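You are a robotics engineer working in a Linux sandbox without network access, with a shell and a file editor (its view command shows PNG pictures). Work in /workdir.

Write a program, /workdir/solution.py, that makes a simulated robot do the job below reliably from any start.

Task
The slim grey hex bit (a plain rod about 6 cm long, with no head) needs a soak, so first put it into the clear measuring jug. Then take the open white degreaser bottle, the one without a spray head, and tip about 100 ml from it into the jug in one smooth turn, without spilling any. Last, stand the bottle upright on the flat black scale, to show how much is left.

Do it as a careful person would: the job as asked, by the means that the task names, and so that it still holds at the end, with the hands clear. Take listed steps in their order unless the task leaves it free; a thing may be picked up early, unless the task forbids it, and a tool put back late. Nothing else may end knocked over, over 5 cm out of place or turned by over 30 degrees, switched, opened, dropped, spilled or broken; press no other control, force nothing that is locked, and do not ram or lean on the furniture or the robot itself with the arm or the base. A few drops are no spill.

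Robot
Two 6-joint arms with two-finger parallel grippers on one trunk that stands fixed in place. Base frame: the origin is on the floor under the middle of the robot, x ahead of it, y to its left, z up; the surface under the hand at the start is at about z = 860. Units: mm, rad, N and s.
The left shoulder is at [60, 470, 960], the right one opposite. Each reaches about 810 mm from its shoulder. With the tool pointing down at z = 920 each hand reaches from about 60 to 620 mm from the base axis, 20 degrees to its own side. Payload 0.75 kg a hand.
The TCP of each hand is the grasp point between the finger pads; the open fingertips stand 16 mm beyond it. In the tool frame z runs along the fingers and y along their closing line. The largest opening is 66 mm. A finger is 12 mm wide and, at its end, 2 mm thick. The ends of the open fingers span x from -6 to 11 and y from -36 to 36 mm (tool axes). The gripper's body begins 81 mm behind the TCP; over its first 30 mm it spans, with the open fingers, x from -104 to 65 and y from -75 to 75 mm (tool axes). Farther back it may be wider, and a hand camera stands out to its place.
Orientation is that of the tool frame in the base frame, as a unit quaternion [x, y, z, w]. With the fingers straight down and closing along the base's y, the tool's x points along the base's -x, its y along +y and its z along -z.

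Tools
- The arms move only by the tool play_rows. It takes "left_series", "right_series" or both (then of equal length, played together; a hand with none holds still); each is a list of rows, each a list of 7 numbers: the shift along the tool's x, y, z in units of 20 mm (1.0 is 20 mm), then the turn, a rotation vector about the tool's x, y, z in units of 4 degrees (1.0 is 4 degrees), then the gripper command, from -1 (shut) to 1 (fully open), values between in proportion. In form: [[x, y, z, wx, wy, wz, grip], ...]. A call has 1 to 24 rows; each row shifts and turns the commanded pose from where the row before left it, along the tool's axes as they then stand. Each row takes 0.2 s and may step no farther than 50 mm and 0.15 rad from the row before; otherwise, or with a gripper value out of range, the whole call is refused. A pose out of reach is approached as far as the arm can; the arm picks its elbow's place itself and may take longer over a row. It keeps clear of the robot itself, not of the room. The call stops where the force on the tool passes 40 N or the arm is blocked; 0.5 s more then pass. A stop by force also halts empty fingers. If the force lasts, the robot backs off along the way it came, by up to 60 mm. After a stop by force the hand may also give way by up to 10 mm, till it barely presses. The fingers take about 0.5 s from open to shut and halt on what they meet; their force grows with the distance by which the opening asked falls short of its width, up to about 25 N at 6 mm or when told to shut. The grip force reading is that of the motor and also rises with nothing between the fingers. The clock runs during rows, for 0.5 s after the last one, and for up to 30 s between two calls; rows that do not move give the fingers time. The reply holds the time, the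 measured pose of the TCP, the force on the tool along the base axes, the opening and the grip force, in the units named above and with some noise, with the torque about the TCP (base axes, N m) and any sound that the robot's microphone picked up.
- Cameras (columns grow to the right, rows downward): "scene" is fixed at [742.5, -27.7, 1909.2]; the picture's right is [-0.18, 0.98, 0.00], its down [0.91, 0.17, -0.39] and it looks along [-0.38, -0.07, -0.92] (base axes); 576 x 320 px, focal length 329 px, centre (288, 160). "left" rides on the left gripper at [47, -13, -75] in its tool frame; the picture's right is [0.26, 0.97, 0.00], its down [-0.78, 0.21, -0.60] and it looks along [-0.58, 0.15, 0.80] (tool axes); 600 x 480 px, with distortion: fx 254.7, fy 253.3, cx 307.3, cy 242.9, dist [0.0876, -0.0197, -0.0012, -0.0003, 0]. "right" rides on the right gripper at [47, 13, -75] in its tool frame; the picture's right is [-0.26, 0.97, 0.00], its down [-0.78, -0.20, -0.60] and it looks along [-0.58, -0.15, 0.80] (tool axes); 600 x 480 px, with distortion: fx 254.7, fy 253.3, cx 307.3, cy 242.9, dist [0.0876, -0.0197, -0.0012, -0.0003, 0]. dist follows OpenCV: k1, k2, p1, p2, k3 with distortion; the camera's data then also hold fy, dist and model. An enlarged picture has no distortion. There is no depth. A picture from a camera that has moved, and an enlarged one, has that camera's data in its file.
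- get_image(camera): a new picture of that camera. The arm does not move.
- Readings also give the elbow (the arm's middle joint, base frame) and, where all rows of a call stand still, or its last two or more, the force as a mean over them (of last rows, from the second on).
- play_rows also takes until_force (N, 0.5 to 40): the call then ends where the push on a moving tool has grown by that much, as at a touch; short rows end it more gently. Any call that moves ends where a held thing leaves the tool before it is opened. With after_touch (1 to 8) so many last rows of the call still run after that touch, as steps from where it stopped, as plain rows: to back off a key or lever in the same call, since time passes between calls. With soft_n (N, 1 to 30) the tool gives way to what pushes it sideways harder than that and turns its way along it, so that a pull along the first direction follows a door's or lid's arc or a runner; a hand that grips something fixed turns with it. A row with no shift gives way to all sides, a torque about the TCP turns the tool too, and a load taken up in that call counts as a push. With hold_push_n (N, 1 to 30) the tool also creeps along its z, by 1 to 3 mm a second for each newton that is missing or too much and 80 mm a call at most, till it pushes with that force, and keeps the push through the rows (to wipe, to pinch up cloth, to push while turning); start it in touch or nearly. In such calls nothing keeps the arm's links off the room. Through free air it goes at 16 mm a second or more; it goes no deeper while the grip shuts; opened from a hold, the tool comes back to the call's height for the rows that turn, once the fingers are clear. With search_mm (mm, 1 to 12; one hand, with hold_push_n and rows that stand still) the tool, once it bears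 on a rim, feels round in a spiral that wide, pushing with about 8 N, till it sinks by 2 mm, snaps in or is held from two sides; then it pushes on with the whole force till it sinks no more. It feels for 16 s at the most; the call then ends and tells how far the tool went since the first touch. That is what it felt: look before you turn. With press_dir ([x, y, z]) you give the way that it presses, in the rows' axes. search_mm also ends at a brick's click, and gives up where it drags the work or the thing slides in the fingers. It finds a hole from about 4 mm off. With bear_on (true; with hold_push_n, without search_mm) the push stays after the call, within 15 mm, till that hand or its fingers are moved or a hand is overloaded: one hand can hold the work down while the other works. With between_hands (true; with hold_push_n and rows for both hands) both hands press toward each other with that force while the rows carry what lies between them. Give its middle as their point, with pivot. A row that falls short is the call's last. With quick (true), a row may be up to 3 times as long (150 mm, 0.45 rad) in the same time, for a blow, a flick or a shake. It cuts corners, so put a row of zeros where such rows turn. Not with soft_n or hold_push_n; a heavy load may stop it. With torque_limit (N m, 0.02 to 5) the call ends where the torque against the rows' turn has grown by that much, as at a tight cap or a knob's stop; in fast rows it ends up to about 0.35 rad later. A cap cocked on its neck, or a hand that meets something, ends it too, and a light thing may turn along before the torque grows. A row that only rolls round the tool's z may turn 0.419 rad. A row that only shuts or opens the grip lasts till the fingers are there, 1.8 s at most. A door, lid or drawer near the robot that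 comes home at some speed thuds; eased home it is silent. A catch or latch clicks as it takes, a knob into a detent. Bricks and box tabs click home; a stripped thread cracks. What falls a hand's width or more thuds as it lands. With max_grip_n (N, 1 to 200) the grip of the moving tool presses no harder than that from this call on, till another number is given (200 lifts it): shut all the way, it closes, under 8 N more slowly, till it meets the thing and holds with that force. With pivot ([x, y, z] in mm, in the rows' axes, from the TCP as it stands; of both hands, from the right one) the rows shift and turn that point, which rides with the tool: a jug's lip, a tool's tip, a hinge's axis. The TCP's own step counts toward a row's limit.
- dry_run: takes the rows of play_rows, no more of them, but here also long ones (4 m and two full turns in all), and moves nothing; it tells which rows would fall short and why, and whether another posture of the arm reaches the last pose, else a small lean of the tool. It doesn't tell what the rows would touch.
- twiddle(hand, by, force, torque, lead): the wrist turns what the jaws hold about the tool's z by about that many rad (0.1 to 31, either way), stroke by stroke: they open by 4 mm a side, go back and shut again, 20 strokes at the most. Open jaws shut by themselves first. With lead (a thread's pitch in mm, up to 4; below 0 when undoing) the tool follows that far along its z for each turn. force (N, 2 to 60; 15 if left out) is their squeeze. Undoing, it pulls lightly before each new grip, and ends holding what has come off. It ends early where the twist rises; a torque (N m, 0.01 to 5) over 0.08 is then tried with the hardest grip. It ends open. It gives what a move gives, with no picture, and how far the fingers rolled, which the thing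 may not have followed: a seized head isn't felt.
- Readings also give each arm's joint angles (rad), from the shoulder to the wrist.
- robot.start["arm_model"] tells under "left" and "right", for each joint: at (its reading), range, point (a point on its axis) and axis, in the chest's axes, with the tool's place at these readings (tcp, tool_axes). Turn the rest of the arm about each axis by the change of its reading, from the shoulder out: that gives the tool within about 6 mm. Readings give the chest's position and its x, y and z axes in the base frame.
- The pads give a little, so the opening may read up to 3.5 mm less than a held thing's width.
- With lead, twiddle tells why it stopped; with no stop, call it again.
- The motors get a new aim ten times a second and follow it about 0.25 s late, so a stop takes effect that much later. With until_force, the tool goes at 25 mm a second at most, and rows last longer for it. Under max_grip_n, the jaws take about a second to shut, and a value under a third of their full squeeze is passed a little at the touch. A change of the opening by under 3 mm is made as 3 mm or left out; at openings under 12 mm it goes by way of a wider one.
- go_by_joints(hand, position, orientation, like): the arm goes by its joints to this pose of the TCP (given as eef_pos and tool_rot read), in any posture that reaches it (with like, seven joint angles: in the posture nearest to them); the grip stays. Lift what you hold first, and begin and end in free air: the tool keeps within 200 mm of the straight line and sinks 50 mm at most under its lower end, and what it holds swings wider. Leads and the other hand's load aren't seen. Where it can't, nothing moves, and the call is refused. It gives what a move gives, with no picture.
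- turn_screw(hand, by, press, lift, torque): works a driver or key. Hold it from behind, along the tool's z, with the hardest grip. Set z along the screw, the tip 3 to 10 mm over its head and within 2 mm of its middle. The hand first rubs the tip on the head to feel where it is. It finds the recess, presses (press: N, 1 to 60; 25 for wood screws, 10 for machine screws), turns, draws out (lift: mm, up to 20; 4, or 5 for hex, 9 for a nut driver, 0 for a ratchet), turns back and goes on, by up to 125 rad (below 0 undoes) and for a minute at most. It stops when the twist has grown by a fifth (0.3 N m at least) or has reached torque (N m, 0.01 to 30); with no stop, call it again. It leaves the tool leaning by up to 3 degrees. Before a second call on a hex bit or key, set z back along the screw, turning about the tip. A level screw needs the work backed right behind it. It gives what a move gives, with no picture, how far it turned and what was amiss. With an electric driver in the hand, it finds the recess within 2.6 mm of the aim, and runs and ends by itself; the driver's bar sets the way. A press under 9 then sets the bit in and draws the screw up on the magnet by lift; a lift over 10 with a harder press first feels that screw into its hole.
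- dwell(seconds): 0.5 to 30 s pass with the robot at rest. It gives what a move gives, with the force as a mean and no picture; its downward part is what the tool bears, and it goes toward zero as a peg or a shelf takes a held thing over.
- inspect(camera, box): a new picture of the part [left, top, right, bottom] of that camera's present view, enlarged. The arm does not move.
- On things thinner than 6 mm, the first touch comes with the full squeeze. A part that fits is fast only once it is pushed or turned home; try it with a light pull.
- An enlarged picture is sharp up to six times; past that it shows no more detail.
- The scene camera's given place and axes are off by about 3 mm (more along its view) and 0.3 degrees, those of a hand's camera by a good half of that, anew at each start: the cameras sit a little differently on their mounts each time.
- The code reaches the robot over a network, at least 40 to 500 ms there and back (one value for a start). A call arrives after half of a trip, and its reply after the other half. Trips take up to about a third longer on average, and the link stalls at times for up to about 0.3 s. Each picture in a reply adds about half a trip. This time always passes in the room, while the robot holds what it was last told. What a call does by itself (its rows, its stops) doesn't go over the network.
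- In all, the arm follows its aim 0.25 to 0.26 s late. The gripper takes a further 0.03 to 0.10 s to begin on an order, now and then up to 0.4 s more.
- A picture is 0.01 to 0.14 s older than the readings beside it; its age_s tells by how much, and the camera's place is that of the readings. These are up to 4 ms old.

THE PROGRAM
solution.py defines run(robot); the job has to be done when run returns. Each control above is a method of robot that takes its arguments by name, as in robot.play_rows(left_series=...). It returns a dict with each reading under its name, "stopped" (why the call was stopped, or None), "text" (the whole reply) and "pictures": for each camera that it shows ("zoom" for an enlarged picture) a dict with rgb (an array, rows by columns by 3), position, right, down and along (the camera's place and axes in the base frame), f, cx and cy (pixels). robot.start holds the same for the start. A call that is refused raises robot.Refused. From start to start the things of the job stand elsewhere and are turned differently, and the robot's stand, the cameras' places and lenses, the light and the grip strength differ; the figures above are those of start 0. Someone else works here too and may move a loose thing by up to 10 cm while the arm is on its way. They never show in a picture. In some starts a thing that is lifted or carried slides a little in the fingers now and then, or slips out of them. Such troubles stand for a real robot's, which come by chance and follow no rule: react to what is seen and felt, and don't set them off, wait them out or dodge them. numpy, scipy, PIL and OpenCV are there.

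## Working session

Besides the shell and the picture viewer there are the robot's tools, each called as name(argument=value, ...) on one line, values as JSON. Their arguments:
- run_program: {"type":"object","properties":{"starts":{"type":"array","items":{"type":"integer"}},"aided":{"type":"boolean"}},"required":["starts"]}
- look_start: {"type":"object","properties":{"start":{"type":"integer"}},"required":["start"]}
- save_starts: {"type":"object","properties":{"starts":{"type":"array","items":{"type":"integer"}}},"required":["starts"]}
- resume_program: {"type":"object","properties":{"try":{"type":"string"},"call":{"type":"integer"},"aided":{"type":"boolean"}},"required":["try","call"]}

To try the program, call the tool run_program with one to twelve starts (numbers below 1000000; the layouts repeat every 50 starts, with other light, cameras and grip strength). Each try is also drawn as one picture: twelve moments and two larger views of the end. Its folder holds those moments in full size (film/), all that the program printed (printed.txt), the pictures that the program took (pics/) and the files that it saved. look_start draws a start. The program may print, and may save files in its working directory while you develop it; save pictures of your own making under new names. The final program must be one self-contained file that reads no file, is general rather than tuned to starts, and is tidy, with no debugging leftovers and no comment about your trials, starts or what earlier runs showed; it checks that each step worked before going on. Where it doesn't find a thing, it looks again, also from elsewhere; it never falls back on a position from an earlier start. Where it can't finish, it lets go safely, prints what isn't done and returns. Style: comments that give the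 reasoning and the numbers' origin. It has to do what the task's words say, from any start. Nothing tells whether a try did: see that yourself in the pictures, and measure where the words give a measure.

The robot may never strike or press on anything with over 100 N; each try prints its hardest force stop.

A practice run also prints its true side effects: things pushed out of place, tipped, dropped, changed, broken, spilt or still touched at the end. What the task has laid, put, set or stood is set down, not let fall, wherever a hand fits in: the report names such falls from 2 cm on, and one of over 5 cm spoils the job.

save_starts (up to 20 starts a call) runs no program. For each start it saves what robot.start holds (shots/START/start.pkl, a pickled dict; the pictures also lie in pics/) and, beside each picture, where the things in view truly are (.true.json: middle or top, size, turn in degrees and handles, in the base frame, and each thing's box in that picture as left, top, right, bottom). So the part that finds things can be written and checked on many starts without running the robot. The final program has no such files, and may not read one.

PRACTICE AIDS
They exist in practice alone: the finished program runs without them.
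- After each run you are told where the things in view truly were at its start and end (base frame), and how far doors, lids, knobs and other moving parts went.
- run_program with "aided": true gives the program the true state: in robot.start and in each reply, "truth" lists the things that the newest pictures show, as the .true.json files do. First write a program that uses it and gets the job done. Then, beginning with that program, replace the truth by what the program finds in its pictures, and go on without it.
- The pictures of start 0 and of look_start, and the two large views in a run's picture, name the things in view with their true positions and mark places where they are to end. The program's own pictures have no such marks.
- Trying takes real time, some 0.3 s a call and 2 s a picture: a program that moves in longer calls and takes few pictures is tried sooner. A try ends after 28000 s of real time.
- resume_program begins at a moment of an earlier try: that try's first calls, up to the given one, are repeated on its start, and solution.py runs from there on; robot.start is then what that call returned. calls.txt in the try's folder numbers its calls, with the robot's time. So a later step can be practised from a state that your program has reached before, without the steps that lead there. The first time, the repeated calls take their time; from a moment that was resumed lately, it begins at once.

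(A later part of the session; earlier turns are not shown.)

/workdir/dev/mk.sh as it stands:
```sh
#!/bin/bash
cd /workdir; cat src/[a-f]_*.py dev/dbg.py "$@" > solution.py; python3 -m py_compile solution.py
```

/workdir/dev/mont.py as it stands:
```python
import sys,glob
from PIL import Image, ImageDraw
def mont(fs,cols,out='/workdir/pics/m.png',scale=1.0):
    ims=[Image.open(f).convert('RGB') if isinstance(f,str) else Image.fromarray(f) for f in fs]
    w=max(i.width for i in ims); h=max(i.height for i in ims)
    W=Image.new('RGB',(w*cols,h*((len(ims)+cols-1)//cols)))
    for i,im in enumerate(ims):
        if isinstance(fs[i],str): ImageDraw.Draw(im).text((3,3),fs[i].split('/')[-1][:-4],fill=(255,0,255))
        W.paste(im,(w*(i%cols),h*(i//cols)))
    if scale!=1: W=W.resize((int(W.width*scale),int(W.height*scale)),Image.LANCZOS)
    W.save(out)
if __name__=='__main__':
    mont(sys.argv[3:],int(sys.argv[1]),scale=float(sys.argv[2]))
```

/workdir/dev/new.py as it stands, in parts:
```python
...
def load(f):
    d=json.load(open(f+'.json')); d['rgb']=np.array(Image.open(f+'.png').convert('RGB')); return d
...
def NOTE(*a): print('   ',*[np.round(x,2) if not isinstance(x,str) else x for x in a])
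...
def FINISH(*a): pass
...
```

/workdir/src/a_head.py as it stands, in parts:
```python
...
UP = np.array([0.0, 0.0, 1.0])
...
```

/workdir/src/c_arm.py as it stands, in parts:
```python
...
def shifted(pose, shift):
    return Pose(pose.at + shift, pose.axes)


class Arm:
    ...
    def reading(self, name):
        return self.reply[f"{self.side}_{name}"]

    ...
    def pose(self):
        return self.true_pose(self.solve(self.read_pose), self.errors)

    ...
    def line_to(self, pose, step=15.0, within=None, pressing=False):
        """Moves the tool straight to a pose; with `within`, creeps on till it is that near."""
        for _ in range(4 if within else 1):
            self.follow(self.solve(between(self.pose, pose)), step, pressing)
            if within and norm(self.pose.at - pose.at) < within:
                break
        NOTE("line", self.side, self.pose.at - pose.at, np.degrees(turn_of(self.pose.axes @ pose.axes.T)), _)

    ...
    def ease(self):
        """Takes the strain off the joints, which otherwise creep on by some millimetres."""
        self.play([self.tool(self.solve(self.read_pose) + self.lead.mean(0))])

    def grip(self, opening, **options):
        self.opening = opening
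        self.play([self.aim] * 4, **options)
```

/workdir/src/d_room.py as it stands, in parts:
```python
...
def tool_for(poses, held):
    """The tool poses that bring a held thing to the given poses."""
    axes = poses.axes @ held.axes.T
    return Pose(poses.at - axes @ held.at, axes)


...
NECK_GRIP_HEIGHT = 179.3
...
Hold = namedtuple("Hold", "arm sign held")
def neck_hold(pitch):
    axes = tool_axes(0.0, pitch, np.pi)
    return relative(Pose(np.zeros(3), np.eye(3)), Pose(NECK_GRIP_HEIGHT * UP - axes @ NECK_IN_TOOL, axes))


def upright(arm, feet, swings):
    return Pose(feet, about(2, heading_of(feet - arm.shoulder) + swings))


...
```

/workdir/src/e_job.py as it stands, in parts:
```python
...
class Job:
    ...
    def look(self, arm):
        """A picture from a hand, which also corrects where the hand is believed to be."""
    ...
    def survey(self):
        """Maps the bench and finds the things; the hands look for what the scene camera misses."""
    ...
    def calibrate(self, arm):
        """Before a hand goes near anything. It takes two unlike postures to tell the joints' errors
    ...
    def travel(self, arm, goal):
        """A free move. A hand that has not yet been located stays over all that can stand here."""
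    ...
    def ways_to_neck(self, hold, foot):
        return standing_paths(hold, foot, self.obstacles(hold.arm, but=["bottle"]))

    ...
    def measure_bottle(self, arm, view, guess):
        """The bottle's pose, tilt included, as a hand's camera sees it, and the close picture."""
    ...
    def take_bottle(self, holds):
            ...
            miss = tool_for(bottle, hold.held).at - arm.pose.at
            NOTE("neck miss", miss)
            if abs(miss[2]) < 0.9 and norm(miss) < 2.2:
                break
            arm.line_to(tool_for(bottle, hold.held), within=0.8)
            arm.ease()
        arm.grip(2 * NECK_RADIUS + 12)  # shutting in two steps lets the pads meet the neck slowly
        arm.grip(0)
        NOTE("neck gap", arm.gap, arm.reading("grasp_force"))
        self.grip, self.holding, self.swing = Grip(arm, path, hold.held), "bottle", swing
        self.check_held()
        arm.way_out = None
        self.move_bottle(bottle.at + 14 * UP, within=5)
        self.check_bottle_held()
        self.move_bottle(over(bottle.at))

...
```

View /workdir/pics/m.png

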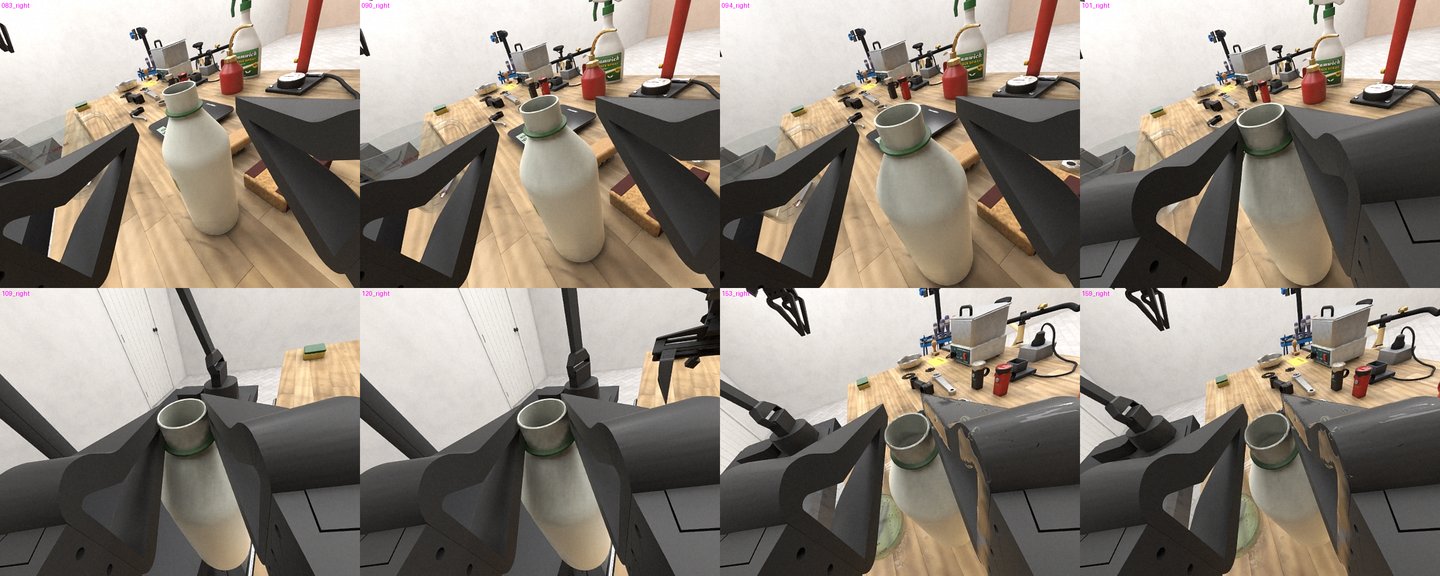

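```bash
cd /workdir && ls runs/019_start19/pics | grep png | sed -n '45,100p' | tr '\n' ' '; python3 dev/mont.py 3 0.85 runs/019_start19/pics/{102,110,121,154,160}_zoom.png; python3 - <<'EOF'
import pickle,numpy as np
np.set_printoptions(precision=1,suppress=True,linewidth=170)
M,L=pickle.load(open('/workdir/runs/019_start19/moves.pkl','rb'))
for m in M:
    if m['side']=='right' and 20<m['gap']<30: print(m['t'],m['gap'],m['force'],((m['aim']-m['read'])*1000).round(),m['read'].round(2))
EOF
```

```text
095_zoom.png 101_right.png 102_zoom.png 105_zoom.png 109_right.png 110_zoom.png 113_left.png 116_zoom.png 117_zoom.png 118_zoom.png 120_right.png 121_zoom.png 123_zoom.png 126_zoom.png 127_zoom.png 128_zoom.png 129_zoom.png 131_zoom.png 132_zoom.png 133_zoom.png 134_zoom.png 136_zoom.png 137_zoom.png 138_zoom.png 139_zoom.png 141_zoom.png 142_zoom.png 143_zoom.png 145_zoom.png 147_zoom.png 150_zoom.png 153_right.png 154_zoom.png 157_zoom.png 159_right.png 160_zoom.png 174_scene.png 175_zoom.png 176_zoom.png 177_zoom.png 178_zoom.png 179_zoom.png 180_zoom.png 181_zoom.png 182_zoom.png 184_left.png 185_zoom.png 189_left.png 190_zoom.png 193_left.png 194_zoom.png 197_left.png 198_zoom.png 205_left.png 206_zoom.png 208_zoom.png 26.9 28.0 [-6.7 -5.3  0.7] [-1. -6. 12. 11. -3. -0.] [ 0.7  0.8  0.9  0.5  1.7 -2.4]
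27.6 28.0 [19.5 15.2  0.3] [  3. -38.  12.  12.  -4.  -1.] [ 0.7  0.8  0.9  0.5  1.7 -2.4]
28.7 28.0 [ 1.   0.7 -7.7] [  4. -44.  -1.  12.  -4.  -8.] [ 0.7  0.8  0.9  0.5  1.7 -2.4]
31.1 28.0 [19.4 16.9 -2.1] [  3. -37.   1.  14.   1.  -5.] [ 0.8  0.7  1.1  0.5  1.5 -2.4]
32.6 28.0 [-10.6  -9.7   2.6] [ 2.  2. -0. 14. -1. -5.] [ 0.8  0.7  1.1  0.5  1.5 -2.4]
50.6 22.4 [1.7 3.8 5.6] [-0. -4. -0.  8. -2.  0.] [ 1.1  0.4  1.3 -0.   0.9 -0. ]
52.6 22.4 [-1.   0.  -8.2] [ -2. -42.  -3.  13.  -4.  -0.] [ 1.1  0.4  1.2 -0.   1.  -0.1]
113.5 27.4 [-5.6 -1.2  1.6] [ 1. -7.  5. 10.  8. -1.] [0.3 0.2 2.2 2.2 1.  0.5]
114.6 27.4 [  0.7  -0.5 -14.4] [  1. -39.  -4.   9.   3.  -3.] [0.3 0.1 2.2 2.2 1.  0.6]
115.6 27.4 [  1.   -1.3 -12.2] [  0. -41.  -3.  14.   6.   1.] [0.3 0.1 2.2 2.2 1.  0.6]
118.5 27.4 [  1.7  -0.6 -13. ] [  0. -33. -12.   1.   7.   5.] [0.3 0.  2.1 2.1 0.8 0.8]
124.1 24.6 [-9.7 -8.7 -2.5] [  3.  -6. -12.  11.  11.   6.] [0.8 0.1 2.  1.7 1.2 0.9]
125.3 24.6 [ -9.6 -10.   -3. ] [ 3. -4. -9. 19. 13.  1.] [0.8 0.1 1.9 1.7 1.3 1. ]
134.9 24.6 [  0.8  -0.5 -12.4] [  4. -44.  -6.  18.   4.   5.] [0.8 0.1 1.9 1.7 1.2 1. ]
140.4 24.4 [-7.3 -5.5  0.7] [  2. -10.   9.  27.   5.  13.] [0.8 0.5 1.4 1.6 1.4 2.7]
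142.7 24.4 [ 9.   7.2 -6.9] [  5. -45.   2.  26.   6.  20.] [0.8 0.5 1.5 1.6 1.4 2.8]
144.9 24.4 [-1.4  0.3 -9.4] [  0. -43.  -9.  23.   8.  18.] [0.8 0.5 1.4 1.6 1.4 2.8]
147.1 24.4 [-3.8 -3.1 -0.5] [ 1. -6. -9. 19.  9. 23.] [0.8 0.5 1.4 1.6 1.4 2.8]
153.5 24.4 [12.9 10.6 -3.1] [  7. -36.   4.  24.  -2.  -5.] [0.8 0.1 1.9 1.7 1.2 1. ]
164.7 24.4 [-10.  -10.6  -4.3] [ 4. -4. -8. 17.  3. -1.] [0.7 0.2 1.8 2.  0.7 0.9]
165.4 24.4 [-9.7 -9.1 -1.1] [  2.  -2. -12.   8.   4.   5.] [0.7 0.2 1.8 2.  0.7 0.9]
167.4 24.4 [-7.1 -8.1 -0.4] [  1.  -2. -11.   6.   8.   7.] [0.7 0.2 1.8 2.  0.7 0.9]
168.3 24.4 [-12.6  -7.7  -2.7] [ -3.  -5. -10.   6.  13.   0.] [0.7 0.2 1.8 2.  0.7 0.9]
171.2 24.4 [0.7 2.4 4.1] [-1. -2.  9. 20. 17. -8.] [0.7 0.3 1.8 2.1 0.8 0.8]
173.6 24.4 [ 2.   3.1 13.2] [  2.  24.  17.   9.   8. -12.] [0.7 0.3 1.9 2.1 0.8 0.7]
174.3 24.4 [-5.4 -4.  -3.7] [  1. -19.   1.  13.  13.   1.] [0.7 0.3 1.9 2.1 0.8 0.7]
```

View /workdir/pics/m.png

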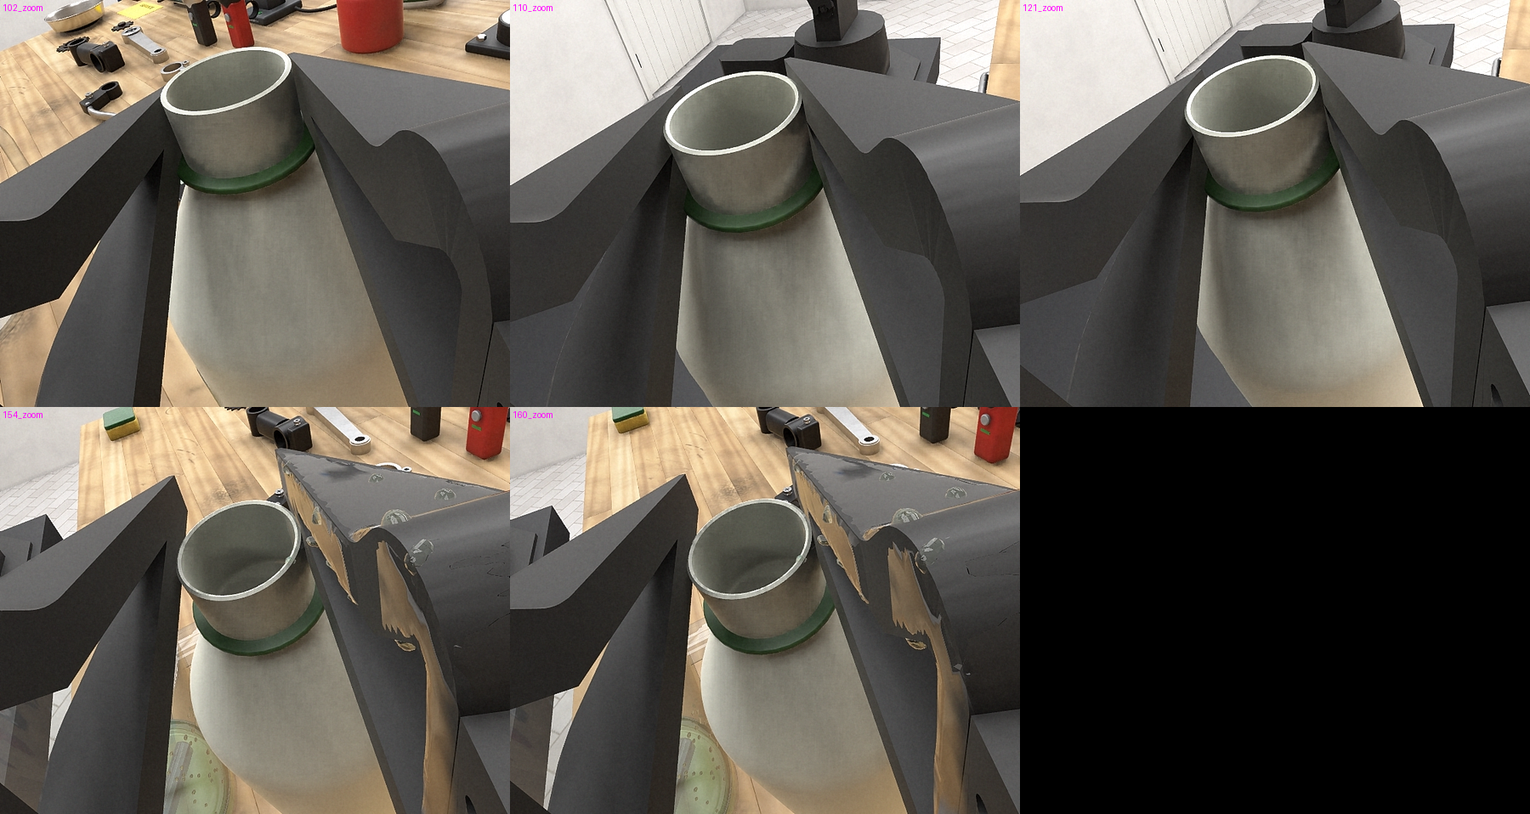

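```bash
cd /workdir && for d in 015_start0 015_start8 016_start2 017_start1 017_start3 019_start7 019_start4 019_start53; do echo "== $d"; grep -E "^(held|neck gap|tilt 9)" runs/$d/log.txt | sed -E 's/\] \[.*\]/]/; s/^held //; s/^neck gap/\nG/; s/^tilt.*/POUR/' | tr -s ' ' | head -${N:-20} | tr '\n' ' '; echo; done | cut -c1-700
```

```text
== 015_start0
 G 27.6 25.0 [ -7.08 1.24 176.17] 27.6 [ -6.95 1.2 178.01] 27.4 [ -5.69 1.48 178.52] 27.4 POUR [ -6.55 1.04 177.44] 27.3 
== 015_start8
 G 27.5 33.2 [ -7.56 -0.11 177.62] 27.3 [ -7.78 -0.23 178.05] 27.3 [ -8.73 -0.08 177.76] 27.3 POUR [ -7.35 -0.53 178.17] 27.1 
== 016_start2
 G 27.2 33.2 [ -8.49 1.86 178.35] 27.2 [ -8.62 1.02 178.55] 27.2  G 27.2 32.7 [ -6.37 1.27 177.32] 27.0 [ -6.9 1.69 178.02] 27.0 [ -7.87 2.56 180.48] 27.0 POUR [ -6.65 1.48 178.23] 26.8 
== 017_start1
 G 26.9 33.2 [ -7.3 1.2 176.55] 26.9 [ -7.52 1.12 177.43] 26.9  G 26.9 33.1 [ -8.16 -0.21 177.43] 26.9 [ -7.2 -0.7 178.05] 26.9 [ -6.51 0.18 176.31] 26.9 POUR [ -8.04 -1.48 177.84] 26.6 
== 017_start3
 G 27.5 29.9 [ -6.81 1.97 177.24] 27.5 [ -7.49 0.4 179.11] 27.4  G 28.1 30.3 [ -6.92 1.63 176.57] 27.6 [ -6.09 1.51 178.53] 27.5 [ -5.19 1.05 179.44] 27.5 POUR [ -6.35 1.18 178.64] 27.1 
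== 019_start7
 G 27.0 32.8 [ -6.3 0.78 177.78] 26.6 [ -5.1 0.68 178.97] 26.2 [ -5.65 1.53 177.89] 26.2 POUR [ -4.72 0.7 179.41] 25.8 
== 019_start4
 G 27.1 28.1 [ -7.87 -1.55 180.12] 27.1 [ -7.71 -1.98 180.19] 27.1 [ -8.36 -2.93 179.32] 27.1 POUR POUR [ -8.24 -2.22 180.87] 26.7  G 26.7 27.7 [ -7.63 2.03 178.91] 26.7 [ -7.47 2.16 179.88] 26.7  G 26.7 27.7 [ -7.72 2.04 178.3 ] 26.7 [ -7.29 2.3 178.8 ] 26.7  G 26.7 28.3 [ -7.22 2.8 178.25] 26.7 [ -6.75 2.24 179.72] 26.7 
== 019_start53
 G 27.6 32.9 [ -7.18 0.49 177.04] 27.6 [ -7.61 0.31 177.54] 27.6  G 27.7 33.4 [ -7.54 0.59 177.51] 27.6 [ -7.67 0.53 177.66] 27.6  G 27.7 33.5 [ -8.02 0.46 176.27] 27.7 [ -8.33 0.54 176.57] 27.7  G 27.9 33.1 [ -8.04 0.3 176.48] 27.9 [ -7.68 0.74 176.58] 27.9  G 27.6 33.1 [ -7.65 0.33 176.97] 27.6 [ -7.96 0.69 177.95] 27.6 
```

```bash
cd /workdir && cat > dev/x4.py <<'EOF'
def run(robot):
    job=Job(robot); job.survey(); arm=job.arms[1]; job.calibrate(arm)
    hold=Hold(arm,1,neck_hold(0)); foot=job.things['bottle'].at; swing,path=job.ways_to_neck(hold,foot)[0]
    job.travel(arm,path[0]); job.look(arm); bottle=upright(arm,foot,swing)
    for back, within in ((45, 3), (20, 1.5), (0, 1.0)):
        end = tool_for(bottle, hold.held)
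        arm.line_to(shifted(end, -back * end.axes[:, 2]), step=10, within=within); arm.ease()
        seen = job.measure_bottle(arm, job.look(arm), bottle)
        bottle = shifted(bottle, seen.at - bottle.at + NECK_GRIP_HEIGHT * (seen.axes[:, 2] - UP))
    for z in (15,13.5,12,10.5,9,7.5,6,4.5,3,1,-2,-5):
        for k in range(2):
            end=tool_for(bottle,hold.held); arm.line_to(shifted(end,(7-z)*end.axes[:,2]),within=0.7); arm.ease()
            seen = job.measure_bottle(arm, job.look(arm), bottle)
            bottle = shifted(bottle, seen.at - bottle.at + NECK_GRIP_HEIGHT * (seen.axes[:, 2] - UP))
        neck=lambda b:(b.at+179.3*b.axes[:,2]-arm.pose.at)@arm.pose.axes
        n0=neck(seen); arm.grip(40); arm.grip(0); g=arm.gap; arm.grip(0); arm.grip(0)
        view=job.look(arm); n1=neck(job.measure_bottle(arm,view,bottle)); g2=arm.gap; f=arm.reading('grasp_force')
        arm.grip(40); arm.grip(66)
        print(z,n0,n1,g,g2,f)
        NOTE('PAD',z,n0,n1,g,g2,f)
    FINISH(job)
EOF
dev/mk.sh dev/x4.py
```

```text
(no output)
```

run_program(starts=[19,7])

```text
start 19: the program ran to its end; ended at 248 s after 281 calls; force stops 0; side effects: none; picture: runs/020_start19/film.png
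truly, at the start (base frame, mm): long hex bit middle [356.0, -50.0, 865.0], turned -90.0 degrees; jug top [325.0, 39.0, 864.0], turned 6.0 degrees; degreaser bottle middle [482.0, -208.0, 954.0], turned 173.0 degrees; measuring jug middle [340.0, 40.0, 932.0], turned 6.0 degrees; kitchen scale pan top [638.0, 50.0, 878.0], turned -90.0 degrees; stem bolt middle [599.0, 433.0, 905.0], turned to 0.0 degrees (shut -720.0, open 760.0); paint brush middle [555.0, -560.0, 868.0], turned -86.0 degrees; handlebar stem middle [586.0, 494.0, 880.0], turned -78.0 degrees; brake lever middle [538.0, 323.0, 868.0], turned -165.0 degrees; grease tin middle [585.0, -360.0, 871.0], turned -90.0 degrees; brake lever arm middle [524.0, 257.0, 867.0], turned to -0.0 degrees (shut 0.0, open 32.0); sponge middle [350.0, 800.0, 876.0]; rag drawer middle [441.0, -510.0, 734.0], slid to 0.0 (shut 0.0, open 340.0)
truly, at the end (base frame, mm): long hex bit middle [356.0, -50.0, 865.0], turned -90.0 degrees; jug top [325.0, 39.0, 864.0], turned 6.0 degrees; degreaser bottle middle [486.0, -210.0, 954.0], turned 172.0 degrees; measuring jug middle [340.0, 40.0, 932.0], turned 6.0 degrees; kitchen scale pan top [638.0, 50.0, 878.0], turned -90.0 degrees; sanding block middle [600.0, -240.0, 875.0], turned 0.0 degrees; cleaning brush middle [595.0, -140.0, 877.0], turned -5.0 degrees; grease tin middle [585.0, -360.0, 871.0], turned -90.0 degrees; kitchen scale tare button middle [534.0, -5.0, 879.0], slid to -0.0 (shut 0.0, open 2.0); nut middle [695.0, -245.0, 864.0], turned 10.0 degrees; bolt middle [725.0, -200.0, 869.0], turned -30.0 degrees; degreaser bottle cap middle [750.0, -100.0, 868.0], turned -90.0 degrees; kitchen scale middle [620.0, 50.0, 869.0], turned -90.0 degrees; brake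 lever screw middle [523.0, 319.0, 881.0], turned to 0.0 degrees (shut -720.0, open 760.0); stem bolt middle [599.0, 433.0, 905.0], turned to 0.0 degrees (shut -720.0, open 760.0); handlebar stem middle [586.0, 494.0, 880.0], turned -78.0 degrees
truly, parts that move: stem bolt turns from -720 (shut) to 760 (open) degrees: 0 at the start, 0 to 0 on the way, 0 at the end; brake lever arm turns from 0 (shut) to 32 (open) degrees: -0 at the start, -0 to -0 on the way, -0 at the end; rag drawer slides from 0 (shut) to 340 (open) mm: 0 at the start, 0 to 0 on the way, 0 at the end; brake lever screw turns from -720 (shut) to 760 (open) degrees: 0 at the start, 0 to 0 on the way, 0 at the end; kitchen scale tare button slides from 0 (shut) to 2 (open) mm: -0 at the start, -0 to -0 on the way, -0 at the end
15 [ 1.47 -0.2  15.2 ] [ 0.69  1.32 16.46] 27.4 27.4 27.9
13.5 [-0.59 -0.26 14.78] [-0.61  1.33 15.05] 27.7 27.7 28.1
12 [ 2.26 -0.03 11.74] [ 3.22  1.43 12.46] 27.7 27.7 28.4
10.5 [ 0.39  1.23 10.35] [-0.43  1.26 10.65] 27.7 27.7 28.0
9 [3.04 0.64 9.74] [ 2.82  1.29 10.98] 27.7 27.7 28.6
7.5 [ 2.91 -0.77  8.5 ] [2.79 1.63 8.91] 27.7 27.7 28.2
6 [1.91 0.12 6.46] [1.49 1.41 6.91] 27.4 27.4 28.3
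4.5 [ 3.02 -0.39  4.64] [1.05 1.09 4.56] 26.9 26.9 27.5
3 [ 0.8  -0.86  1.83] [-0.39  1.62  2.6 ] 25.5 25.5 28.6
1 [1.64 0.18 0.89] [0.73 1.32 1.15] 25.8 25.8 27.6
-2 [ 1.39 -0.57 -1.43] [ 0.5   1.37 -0.3 ] 25.5 25.5 27.7
-5 [ 1.79 -1.46 -5.24] [ 0.16  1.4  -4.89] 26.9 26.0 28.3

start 7: the program ran to its end; ended at 294 s after 261 calls; force stops 0; side effects: none; picture: runs/020_start7/film.png
truly, at the start (base frame, mm): long hex bit middle [306.0, -150.0, 865.0], turned -90.0 degrees; jug top [341.0, -9.0, 864.0], turned 77.0 degrees; degreaser bottle middle [439.0, -327.0, 954.0], turned -102.0 degrees; measuring jug middle [344.0, 5.0, 932.0], turned 77.0 degrees; kitchen scale pan top [588.0, -50.0, 878.0], turned -90.0 degrees; sponge middle [300.0, 700.0, 876.0]; handlebar stem middle [536.0, 394.0, 880.0], turned -78.0 degrees; greasy sprocket middle [540.0, 600.0, 863.0], turned -90.0 degrees; cleaning brush middle [545.0, -240.0, 877.0], turned -5.0 degrees; brake lever screw middle [473.0, 219.0, 881.0], turned to 0.0 degrees (shut -720.0, open 760.0); sanding block middle [550.0, -340.0, 875.0], turned 0.0 degrees; brake lever middle [488.0, 223.0, 868.0], turned -165.0 degrees; crank bolt middle [629.0, 444.0, 880.0], turned to 0.0 degrees (shut -720.0, open 760.0); spare crank arm middle [621.0, 363.0, 870.0], turned -96.0 degrees; grease tin middle [535.0, -460.0, 871.0], turned -90.0 degrees
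truly, at the end (base frame, mm): long hex bit middle [306.0, -150.0, 865.0], turned -90.0 degrees; jug top [341.0, -9.0, 864.0], turned 77.0 degrees; degreaser bottle middle [442.0, -329.0, 954.0], turned -102.0 degrees; measuring jug middle [344.0, 5.0, 932.0], turned 77.0 degrees; kitchen scale pan top [588.0, -50.0, 878.0], turned -90.0 degrees; sanding block middle [550.0, -340.0, 875.0], turned 0.0 degrees; cleaning brush middle [545.0, -240.0, 877.0], turned -5.0 degrees; grease tin middle [535.0, -460.0, 871.0], turned -90.0 degrees; kitchen scale tare button middle [484.0, -105.0, 879.0], slid to -0.0 (shut 0.0, open 2.0); bolt middle [675.0, -300.0, 869.0], turned -30.0 degrees; washer middle [700.0, -390.0, 861.0], turned 50.0 degrees; degreaser bottle cap middle [700.0, -200.0, 868.0], turned -90.0 degrees; kitchen scale middle [570.0, -50.0, 869.0], turned -90.0 degrees; sponge middle [300.0, 700.0, 876.0]; handlebar stem middle [536.0, 394.0, 880.0], turned -78.0 degrees; paint brush middle [505.0, -660.0, 868.0], turned -86.0 degrees
truly, parts that move: brake lever screw turns from -720 (shut) to 760 (open) degrees: 0 at the start, 0 to 0 on the way, 0 at the end; crank bolt turns from -720 (shut) to 760 (open) degrees: 0 at the start, 0 to 0 on the way, 0 at the end; stem bolt turns from -720 (shut) to 760 (open) degrees: 0 at the start, 0 to 0 on the way, 0 at the end; kitchen scale tare button slides from 0 (shut) to 2 (open) mm: -0 at the start, -0 to -0 on the way, -0 at the end
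15 [ 1.06  0.4  14.82] [ 0.54  0.91 15.56] 27.5 27.5 32.7
13.5 [ 2.29 -0.01 13.3 ] [ 0.8   0.67 13.97] 27.5 27.5 32.7
12 [ 0.86 -0.89 11.99] [ 1.63  1.11 12.9 ] 27.5 27.5 33.2
10.5 [ 3.73 -0.68 10.56] [ 2.63  0.71 11.04] 27.5 27.5 33.2
9 [3.13 0.04 8.7 ] [1.67 0.85 8.75] 27.5 27.5 33.0
7.5 [1.44 0.57 7.03] [0.04 0.47 8.47] 27.0 27.0 33.1
6 [3.42 0.7  5.93] [0.9  0.68 5.82] 26.6 26.6 32.7
4.5 [3.03 2.43 4.4 ] [0.66 0.61 4.09] 25.8 25.8 32.7
3 [1.34 0.06 2.88] [-0.02  0.49  3.27] 25.3 25.3 32.9
1 [2.72 0.07 1.2 ] [0.12 0.88 1.73] 25.0 25.0 33.7
-2 [ 2.17 -0.2  -1.28] [-0.19  0.65  0.35] 24.8 24.8 33.1
-5 [ 3.21  1.72 -5.  ] [-1.79  0.83 -3.13] 24.2 24.2 33.1
```

```bash
cd /workdir && python3 - <<'EOF'
import json,glob,numpy as np,pickle
C={}; rows=[]
for s in range(20):
    T=sum((json.load(open(f'shots/{s}/pics/000_{c}.true.json'))['things'] for c in('scene','left','right')),[])
    g=lambda n:[t for t in T if t['name']==n][0]
    b=np.array(g('long hex bit')['centre'][:2])
    rows.append((b,np.array(g('jug')['top'][:2]),g('jug')['yaw'],np.array(g('degreaser bottle')['centre'][:2])))
    for t in T:
        if 'centre' in t and 'size' in t: C.setdefault(t['name'],[]).append((*(np.array(t['centre'][:2])-b),t['centre'][2],*t['size'],t.get('yaw',0)))
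for k,v in C.items():
    v=np.array(v)
    if v[0,0]<460 and abs(v[0,1])<620 and v[0,2]>855: print(k,len(v),v[0].round().astype(int).tolist(),v[:,:2].std(0).round())
J=np.array([r[1]-r[0] for r in rows]); B=np.array([r[3]-r[0] for r in rows]); print(J.min(0),J.max(0),B.min(0),B.max(0))
pickle.dump((rows,{k:np.array(v)[0] for k,v in C.items()}),open('dev/layouts.pkl','wb'))
EOF
```

```text
long hex bit 60 [0, 0, 865, 11, 10, 60, -90] [0. 0.]
degreaser bottle 60 [120, -86, 954, 70, 70, 188, -154] [49. 43.]
measuring jug 60 [9, 222, 932, 173, 120, 145, 102] [30. 44.]
paint brush 54 [199, -510, 868, 185, 31, 17, -86] [0. 0.]
grease tin 48 [229, -310, 871, 85, 85, 22, -90] [0. 0.]
handlebar stem 39 [230, 544, 880, 140, 40, 40, -78] [0. 0.]
brake lever 48 [182, 373, 868, 67, 35, 16, -165] [0. 0.]
spare seat post 24 [282, -604, 874, 289, 54, 27, -90] [0. 0.]
sanding block 21 [244, -190, 875, 110, 62, 30, 0] [0. 0.]
bike bottle cap 6 [394, -600, 1065, 60, 60, 48, -82] [0. 0.]
spare crank arm 21 [315, 514, 870, 204, 42, 20, -96] [0. 0.]
cleaning brush 3 [239, -90, 877, 95, 36, 34, -5] [0. 0.]
[-44.  89.] [ 68. 256.] [  -3. -206.] [133. -50.]
```

```bash
cd /workdir && wc -l src/* && cat dev/mk.sh && cat src/a_head.py && cat src/c_arm.py
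```

```text
   72 src/a_head.py
  511 src/b_vision.py
   81 src/b_zliquid.py
  214 src/c_arm.py
  323 src/d_room.py
  600 src/e_job.py
   20 src/f_run.py
 1821 total
#!/bin/bash
cd /workdir; cat src/[a-f]_*.py dev/dbg.py "$@" > solution.py; python3 -m py_compile solution.py
"""Put the hex bit into the jug, pour 100 ml of degreaser on it, stand the bottle on the scale.

Units: mm, ml, s, and rad unless a name or comment says degrees. Places are in the base frame as
the fixed scene camera sees it. The joint readings miss the true hand by degrees, so each hand is
located in that same frame by matching the wood grain in its own picture with a map of the bench.
"""
import copy
import itertools
import time
from collections import namedtuple

import cv2
import numpy as np
from scipy.ndimage import correlate1d, gaussian_filter1d
from scipy.optimize import least_squares
from scipy.spatial import cKDTree
from scipy.spatial.transform import Rotation

BENCH = 860.0  # height of the bench top, from the robot's description
UP = np.array([0.0, 0.0, 1.0])

# A place and the three axes (columns) of a thing or a tool; both may carry leading array axes.
Pose = namedtuple("Pose", "at axes")


class Trouble(Exception):
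    """A step did not work out; the job looks again and repeats it."""


def norm(v):
    return np.linalg.norm(v, axis=-1)


def unit(v):
    return v / (norm(v)[..., None] + 1e-12)


def turn(vector):
    """The rotation matrices of rotation vectors."""
    vector = np.asarray(vector, float)
    return Rotation.from_rotvec(vector.reshape(-1, 3)).as_matrix().reshape(vector.shape + (3,))


def turn_of(matrix):
    """The rotation vectors of rotation matrices."""
    return Rotation.from_matrix(matrix.reshape(-1, 3, 3)).as_rotvec().reshape(matrix.shape[:-1])


def about(axis, angle):
    """Rotations about the x (0), y (1) or z (2) axis."""
    return turn(np.multiply.outer(angle, np.eye(3)[axis]))


def place(pose, points):
    """Points given in a pose's own axes, in the base frame."""
    return np.asarray(pose.at)[..., None, :] + points @ np.swapaxes(pose.axes, -1, -2)


def standing(x, y, heading=0.0):
    """The pose of a thing that rests on the bench."""
    return Pose(np.array([x, y, BENCH]), about(2, heading))


def heading_of(vector):
    return np.arctan2(vector[..., 1], vector[..., 0])


def level(heading):
    """The level unit vector with that heading."""
    return np.stack([np.cos(heading), np.sin(heading), np.zeros(np.shape(heading))], -1)


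# ----------------------------------------------------------------------------------------- arms

# From robot.start["arm_model"]. Joints: turn, shoulder, elbow, forearm roll, wrist bend, tool roll.
UPPER_ARM, FOREARM, HAND_LENGTH = np.array([60.0, 0.0, 300.0]), 300.0, 200.0
# The wrist stays bent one way, away from the straight posture in which both rolls would race. The
# elbow stays bent too: near straight, its friction reads as a force that stops the arm in free air.
JOINT_RANGE = np.array([(-3.05, 3.05), (-1.0, 1.22), (0.63, 3.1), (-3.05, 3.05), (0.16, 2.19), (-3.05, 3.05)]).T
SPARE_SHARES = np.array([1, 1, 3.4, 1, 1, 1])  # at long reach, a few mm take much of the elbow's range
PARKED = np.array([0.0, -0.34, 1.58, 0.0, 1.9, 0.0])  # hand down, 30 cm over the bench, off to its side
LOOKING_DOWN = np.array([0.0, 0.0, 1.15, 0.0, 1.75, 0.0])  # postures of the right arm, as high as that
LOOKING_AHEAD = np.array([0.0, -0.2, 1.75, -1.2, 0.7, -2.0])
MIRROR = np.array([-1, 1, 1, -1, 1, -1])
FULL_GAP = 66.0


def arm_points(shoulder, joints):
    """Elbow, wrist and tool pose for joint angles."""
    q = np.moveaxis(joints, -1, 0)
    elbow = shoulder + about(2, q[0]) @ about(1, q[1]) @ UPPER_ARM
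    forearm = about(2, q[0]) @ about(1, q[1] + q[2])
    wrist = elbow + FOREARM * forearm[..., 2]
    axes = forearm @ about(2, q[3]) @ about(1, q[4]) @ about(2, q[5])
    return elbow, wrist, Pose(wrist + HAND_LENGTH * axes[..., 2], axes)


def arm_joints(shoulder, pose):
    """Joint angles for tool poses, elbow up. Out of reach the elbow comes out straight, so out of range."""
    wrist = pose.at - HAND_LENGTH * pose.axes[..., 2] - shoulder
    span, upper = norm(wrist), norm(UPPER_ARM)
    slope = np.arctan2(norm(wrist[..., :2]), wrist[..., 2])
    at_shoulder = np.arccos(np.clip((upper ** 2 + span ** 2 - FOREARM ** 2) / (2 * upper * span), -1, 1))
    at_wrist = np.arccos(np.clip((FOREARM ** 2 + span ** 2 - upper ** 2) / (2 * FOREARM * span), -1, 1))
    lean, forearm = slope - at_shoulder - np.arctan2(UPPER_ARM[0], UPPER_ARM[2]), slope + at_wrist
    m = np.swapaxes(about(2, heading_of(wrist)) @ about(1, forearm), -1, -2) @ pose.axes
    return np.stack([heading_of(wrist), lean, forearm - lean, heading_of(m[..., 2]),
                     np.arccos(np.clip(m[..., 2, 2], -1, 1)), np.arctan2(m[..., 2, 1], -m[..., 2, 0])], -1)


def tool_axes(heading, pitch, roll):
    """A tool that points along a heading and so far below level; at roll 0 its camera is underneath."""
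    return about(2, heading) @ about(1, np.pi / 2 + np.asarray(pitch)) @ about(2, roll)


def between(start, end, step=8.0, lever=150.0):
    """Poses along the straight way from one pose to another; a turn counts as its arc at the lever's end."""
    rotation = turn_of(end.axes @ start.axes.T)
    shares = np.linspace(0, 1, 2 + int(max(norm(end.at - start.at), lever * norm(rotation)) / step))[:, None]
    return Pose(start.at + shares * (end.at - start.at), turn(shares * rotation) @ start.axes)


def shifted(pose, shift):
    return Pose(pose.at + shift, pose.axes)


class Arm:
    """One arm. Its poses are the true ones: the readings, corrected by what its camera has seen."""

    # How far the zero of each joint and the shoulder's place (rad, mm) are likely to be off.
    LIKELY_ERRORS = np.array([0.02, 0.02, 0.02, 0.05, 0.03, 0.05, 7, 7, 2])

    def __init__(self, robot, side):
        self.robot, self.side = robot, side
        self.shoulder = np.array([60.0, 470.0 if side == "left" else -470.0, 960.0])
        self.reply = robot.start
        self.aim = self.read_pose  # the commanded pose, from which the next row counts
        self.opening = FULL_GAP  # the commanded gap
        self.errors = np.zeros(9)
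        self.sightings = []  # joint readings, each with the place and axes that the tool truly had
        self.mount = None  # where the camera truly sits, against its given place, in tool axes
        self.way_out = None  # in a tight place, the pose from which the hand came in
        # Friction and weight: how far each joint's command must lead it to move it down and up.
        self.lead = np.array([(-3, -36, -6, -5, -5, -4), (3, 0, 6, 5, 5, 4)]) / 1000

    def reading(self, name):
        return self.reply[f"{self.side}_{name}"]

    @property
    def gap(self):
        return self.reading("finger_gap")

    @property
    def read_pose(self):
        return Pose(np.array(self.reading("eef_pos"), float), Rotation.from_quat(self.reading("tool_rot")).as_matrix())

    @property
    def pose(self):
        return self.true_pose(self.solve(self.read_pose), self.errors)

    @property
    def joints(self):
        return self.solve(self.pose)

    def tool(self, joints):
        return arm_points(self.shoulder, joints)[2]

    def solve(self, poses):
        return arm_joints(self.shoulder, poses)

    def true_pose(self, read_joints, errors):
        return shifted(self.tool(read_joints + errors[:6]), errors[6:])

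    def as_read(self, joints):
        """The joint readings at which the tool truly stands where these joints would put it."""
        return self.solve(shifted(self.tool(joints), -self.errors[6:])) - self.errors[:6]

    def reaches(self, joints, spare=0.07):
        """Whether the joints stay in range; the spare is for the command's lead and later corrections."""
        read, spare = self.as_read(joints), spare * SPARE_SHARES
        return np.all((read > JOINT_RANGE[0] + spare) & (read < JOINT_RANGE[1] - spare), -1)

    def can_follow(self, path, spare=0.07):
        return self.reaches(path, spare).all() and np.abs(np.diff(path, axis=0)).max(initial=0) < 0.4

    def sighted_at(self, pose):
        """Fits the errors to all sightings, each good to about 1 mm and 0.2 degrees; the last counts most."""
        self.sightings.append((self.solve(self.read_pose), *pose))
        read, at, axes = map(np.array, zip(*self.sightings))
        weights = np.r_[[0.5] * (len(at) - 1), 1][:, None]

        def misses(scaled):
            tool = self.true_pose(read, scaled * self.LIKELY_ERRORS)
            return np.r_[(np.c_[at - tool.at, 300 * turn_of(axes @ tool.axes.swapaxes(1, 2))] * weights).ravel(), scaled]

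        self.errors = least_squares(misses, self.errors / self.LIKELY_ERRORS, loss="soft_l1", f_scale=1.5).x * self.LIKELY_ERRORS

    def view(self, picture):
        """A picture of this hand, with the camera where it is believed to be."""
        view, read, true = View(picture), self.read_pose, self.pose
        local = (view.at - read.at) @ read.axes + (0 if self.mount is None else self.mount)
        return view.moved(true.at + true.axes @ local - view.at, true.axes @ read.axes.T)

    def play(self, aims, **options):
        """Sends commanded poses as rows, with more in between where a row may not step so far."""
        aims = [Pose(*part) for last, aim in zip([self.aim, *aims], aims) for part in [*zip(*between(last, aim, 48, 330))][1:]]
        for first in range(0, len(aims), 24):
            batch = aims[first:first + 24]
            rows = [[*map(float, (aim.at - last.at) @ last.axes / 20),
                     *map(float, np.degrees(turn_of(last.axes.T @ aim.axes)) / 4), 2 * self.opening / FULL_GAP - 1]
                    for last, aim in zip([self.aim, *batch], batch)]
            self.reply, self.aim = self.robot.play_rows(**{f"{self.side}_series": rows}, **options), batch[-1]
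            FORCE(self)
            if self.reply["stopped"]:
                self.aim = self.read_pose  # a stop leaves the command where the hand is
                raise Trouble(f"the {self.side} hand was stopped: {self.reply['stopped']}")
            if np.abs(self.solve(self.aim) - self.solve(self.read_pose))[:3].max() > 0.16:
                self.settle_at(self.solve(self.read_pose))
                raise Trouble(f"the {self.side} arm fell short of its way")

    def settle_at(self, read_joints):
        """A move by the robot's own planner, after which the command is known again."""
        self.aim = self.tool(read_joints)
        mirror = MIRROR if self.side == "left" else 1  # the left arm counts its turns the other way
        self.reply = self.robot.go_by_joints(hand=self.side, position=self.aim.at.tolist(),
                                             orientation=Rotation.from_matrix(self.aim.axes).as_quat().tolist(),
                                             like=np.insert(read_joints * mirror, 2, 0).tolist())

    def step_through(self, stations, pressing=False):
        """Moves to one posture a row, each joint led by what it needs for its direction. Unless the
        hand is pressing on something, what a joint then lacks shows the lead for the next time."""
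        if not self.reaches(stations, -0.02).all():
            raise Trouble(f"the way is out of the {self.side} arm's reach")
        before, stations = self.solve(self.read_pose), self.as_read(stations)
        lead, aims, sense = self.solve(self.aim) - before, [], np.zeros(6)
        for last, station in zip([before, *stations], stations):
            sense = np.where(np.abs(station - last) > 0.001, np.sign(station - last), sense)
            wanted = np.where(sense > 0, self.lead[1], np.where(sense < 0, self.lead[0], lead))
            lead = lead + np.clip(wanted - lead, -0.02, 0.02) if len(stations) > 1 else wanted
            aims.append(self.tool(station + lead))
        self.play(aims)
        after = self.solve(self.read_pose)
        moved, short = (after - before) * sense > 0.002, stations[-1] - after
        for j in () if pressing else np.flatnonzero(sense):
            upward = int(sense[j] > 0)
            change = np.clip(lead[j] + short[j] - self.lead[upward, j], -0.02, 0.02)
            self.lead[upward, j] += change
            self.lead[1 - upward, j] += change / 2 * moved[j]
        self.lead.sort(axis=0)  # friction never helps
        LEAD(self, sense, short)

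    def follow(self, path, step=25.0, pressing=False):
        """Moves along a path of joint angles, easing in and out, by about `step` mm a row at most."""
        if not self.can_follow(path, -0.02):
            raise Trouble(f"the way is out of the {self.side} arm's reach")
        poses = self.tool(path)
        turns = norm(turn_of(poses.axes[1:] @ np.swapaxes(poses.axes[:-1], 1, 2)))
        way = np.r_[0, np.cumsum(np.maximum(norm(np.diff(poses.at, axis=0)), 230 * turns) + 1e-9)]
        count = int(way[-1] / step + min(3, way[-1] / 8)) + 1
        pace = np.minimum(np.minimum(np.arange(count) + 1, count - np.arange(count)), 4)
        stations = np.stack([np.interp(np.cumsum(pace) / pace.sum() * way[-1], way, q) for q in path.T], 1)
        self.step_through(stations, pressing)

    def line_to(self, pose, step=15.0, within=None, pressing=False):
        """Moves the tool straight to a pose; with `within`, creeps on till it is that near."""
        for _ in range(4 if within else 1):
            self.follow(self.solve(between(self.pose, pose)), step, pressing)
            if within and norm(self.pose.at - pose.at) < within:
                break
        NOTE("line", self.side, self.pose.at - pose.at, np.degrees(turn_of(self.pose.axes @ pose.axes.T)), _)

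    def back_out(self):
        """Leaves a tight place by the straight way on which the hand came in."""
        way_out, self.way_out = self.way_out, None
        if way_out is not None:
            self.line_to(way_out)

    def ease(self):
        """Takes the strain off the joints, which otherwise creep on by some millimetres."""
        self.play([self.tool(self.solve(self.read_pose) + self.lead.mean(0))])

    def grip(self, opening, **options):
        self.opening = opening
        self.play([self.aim] * 4, **options)
```

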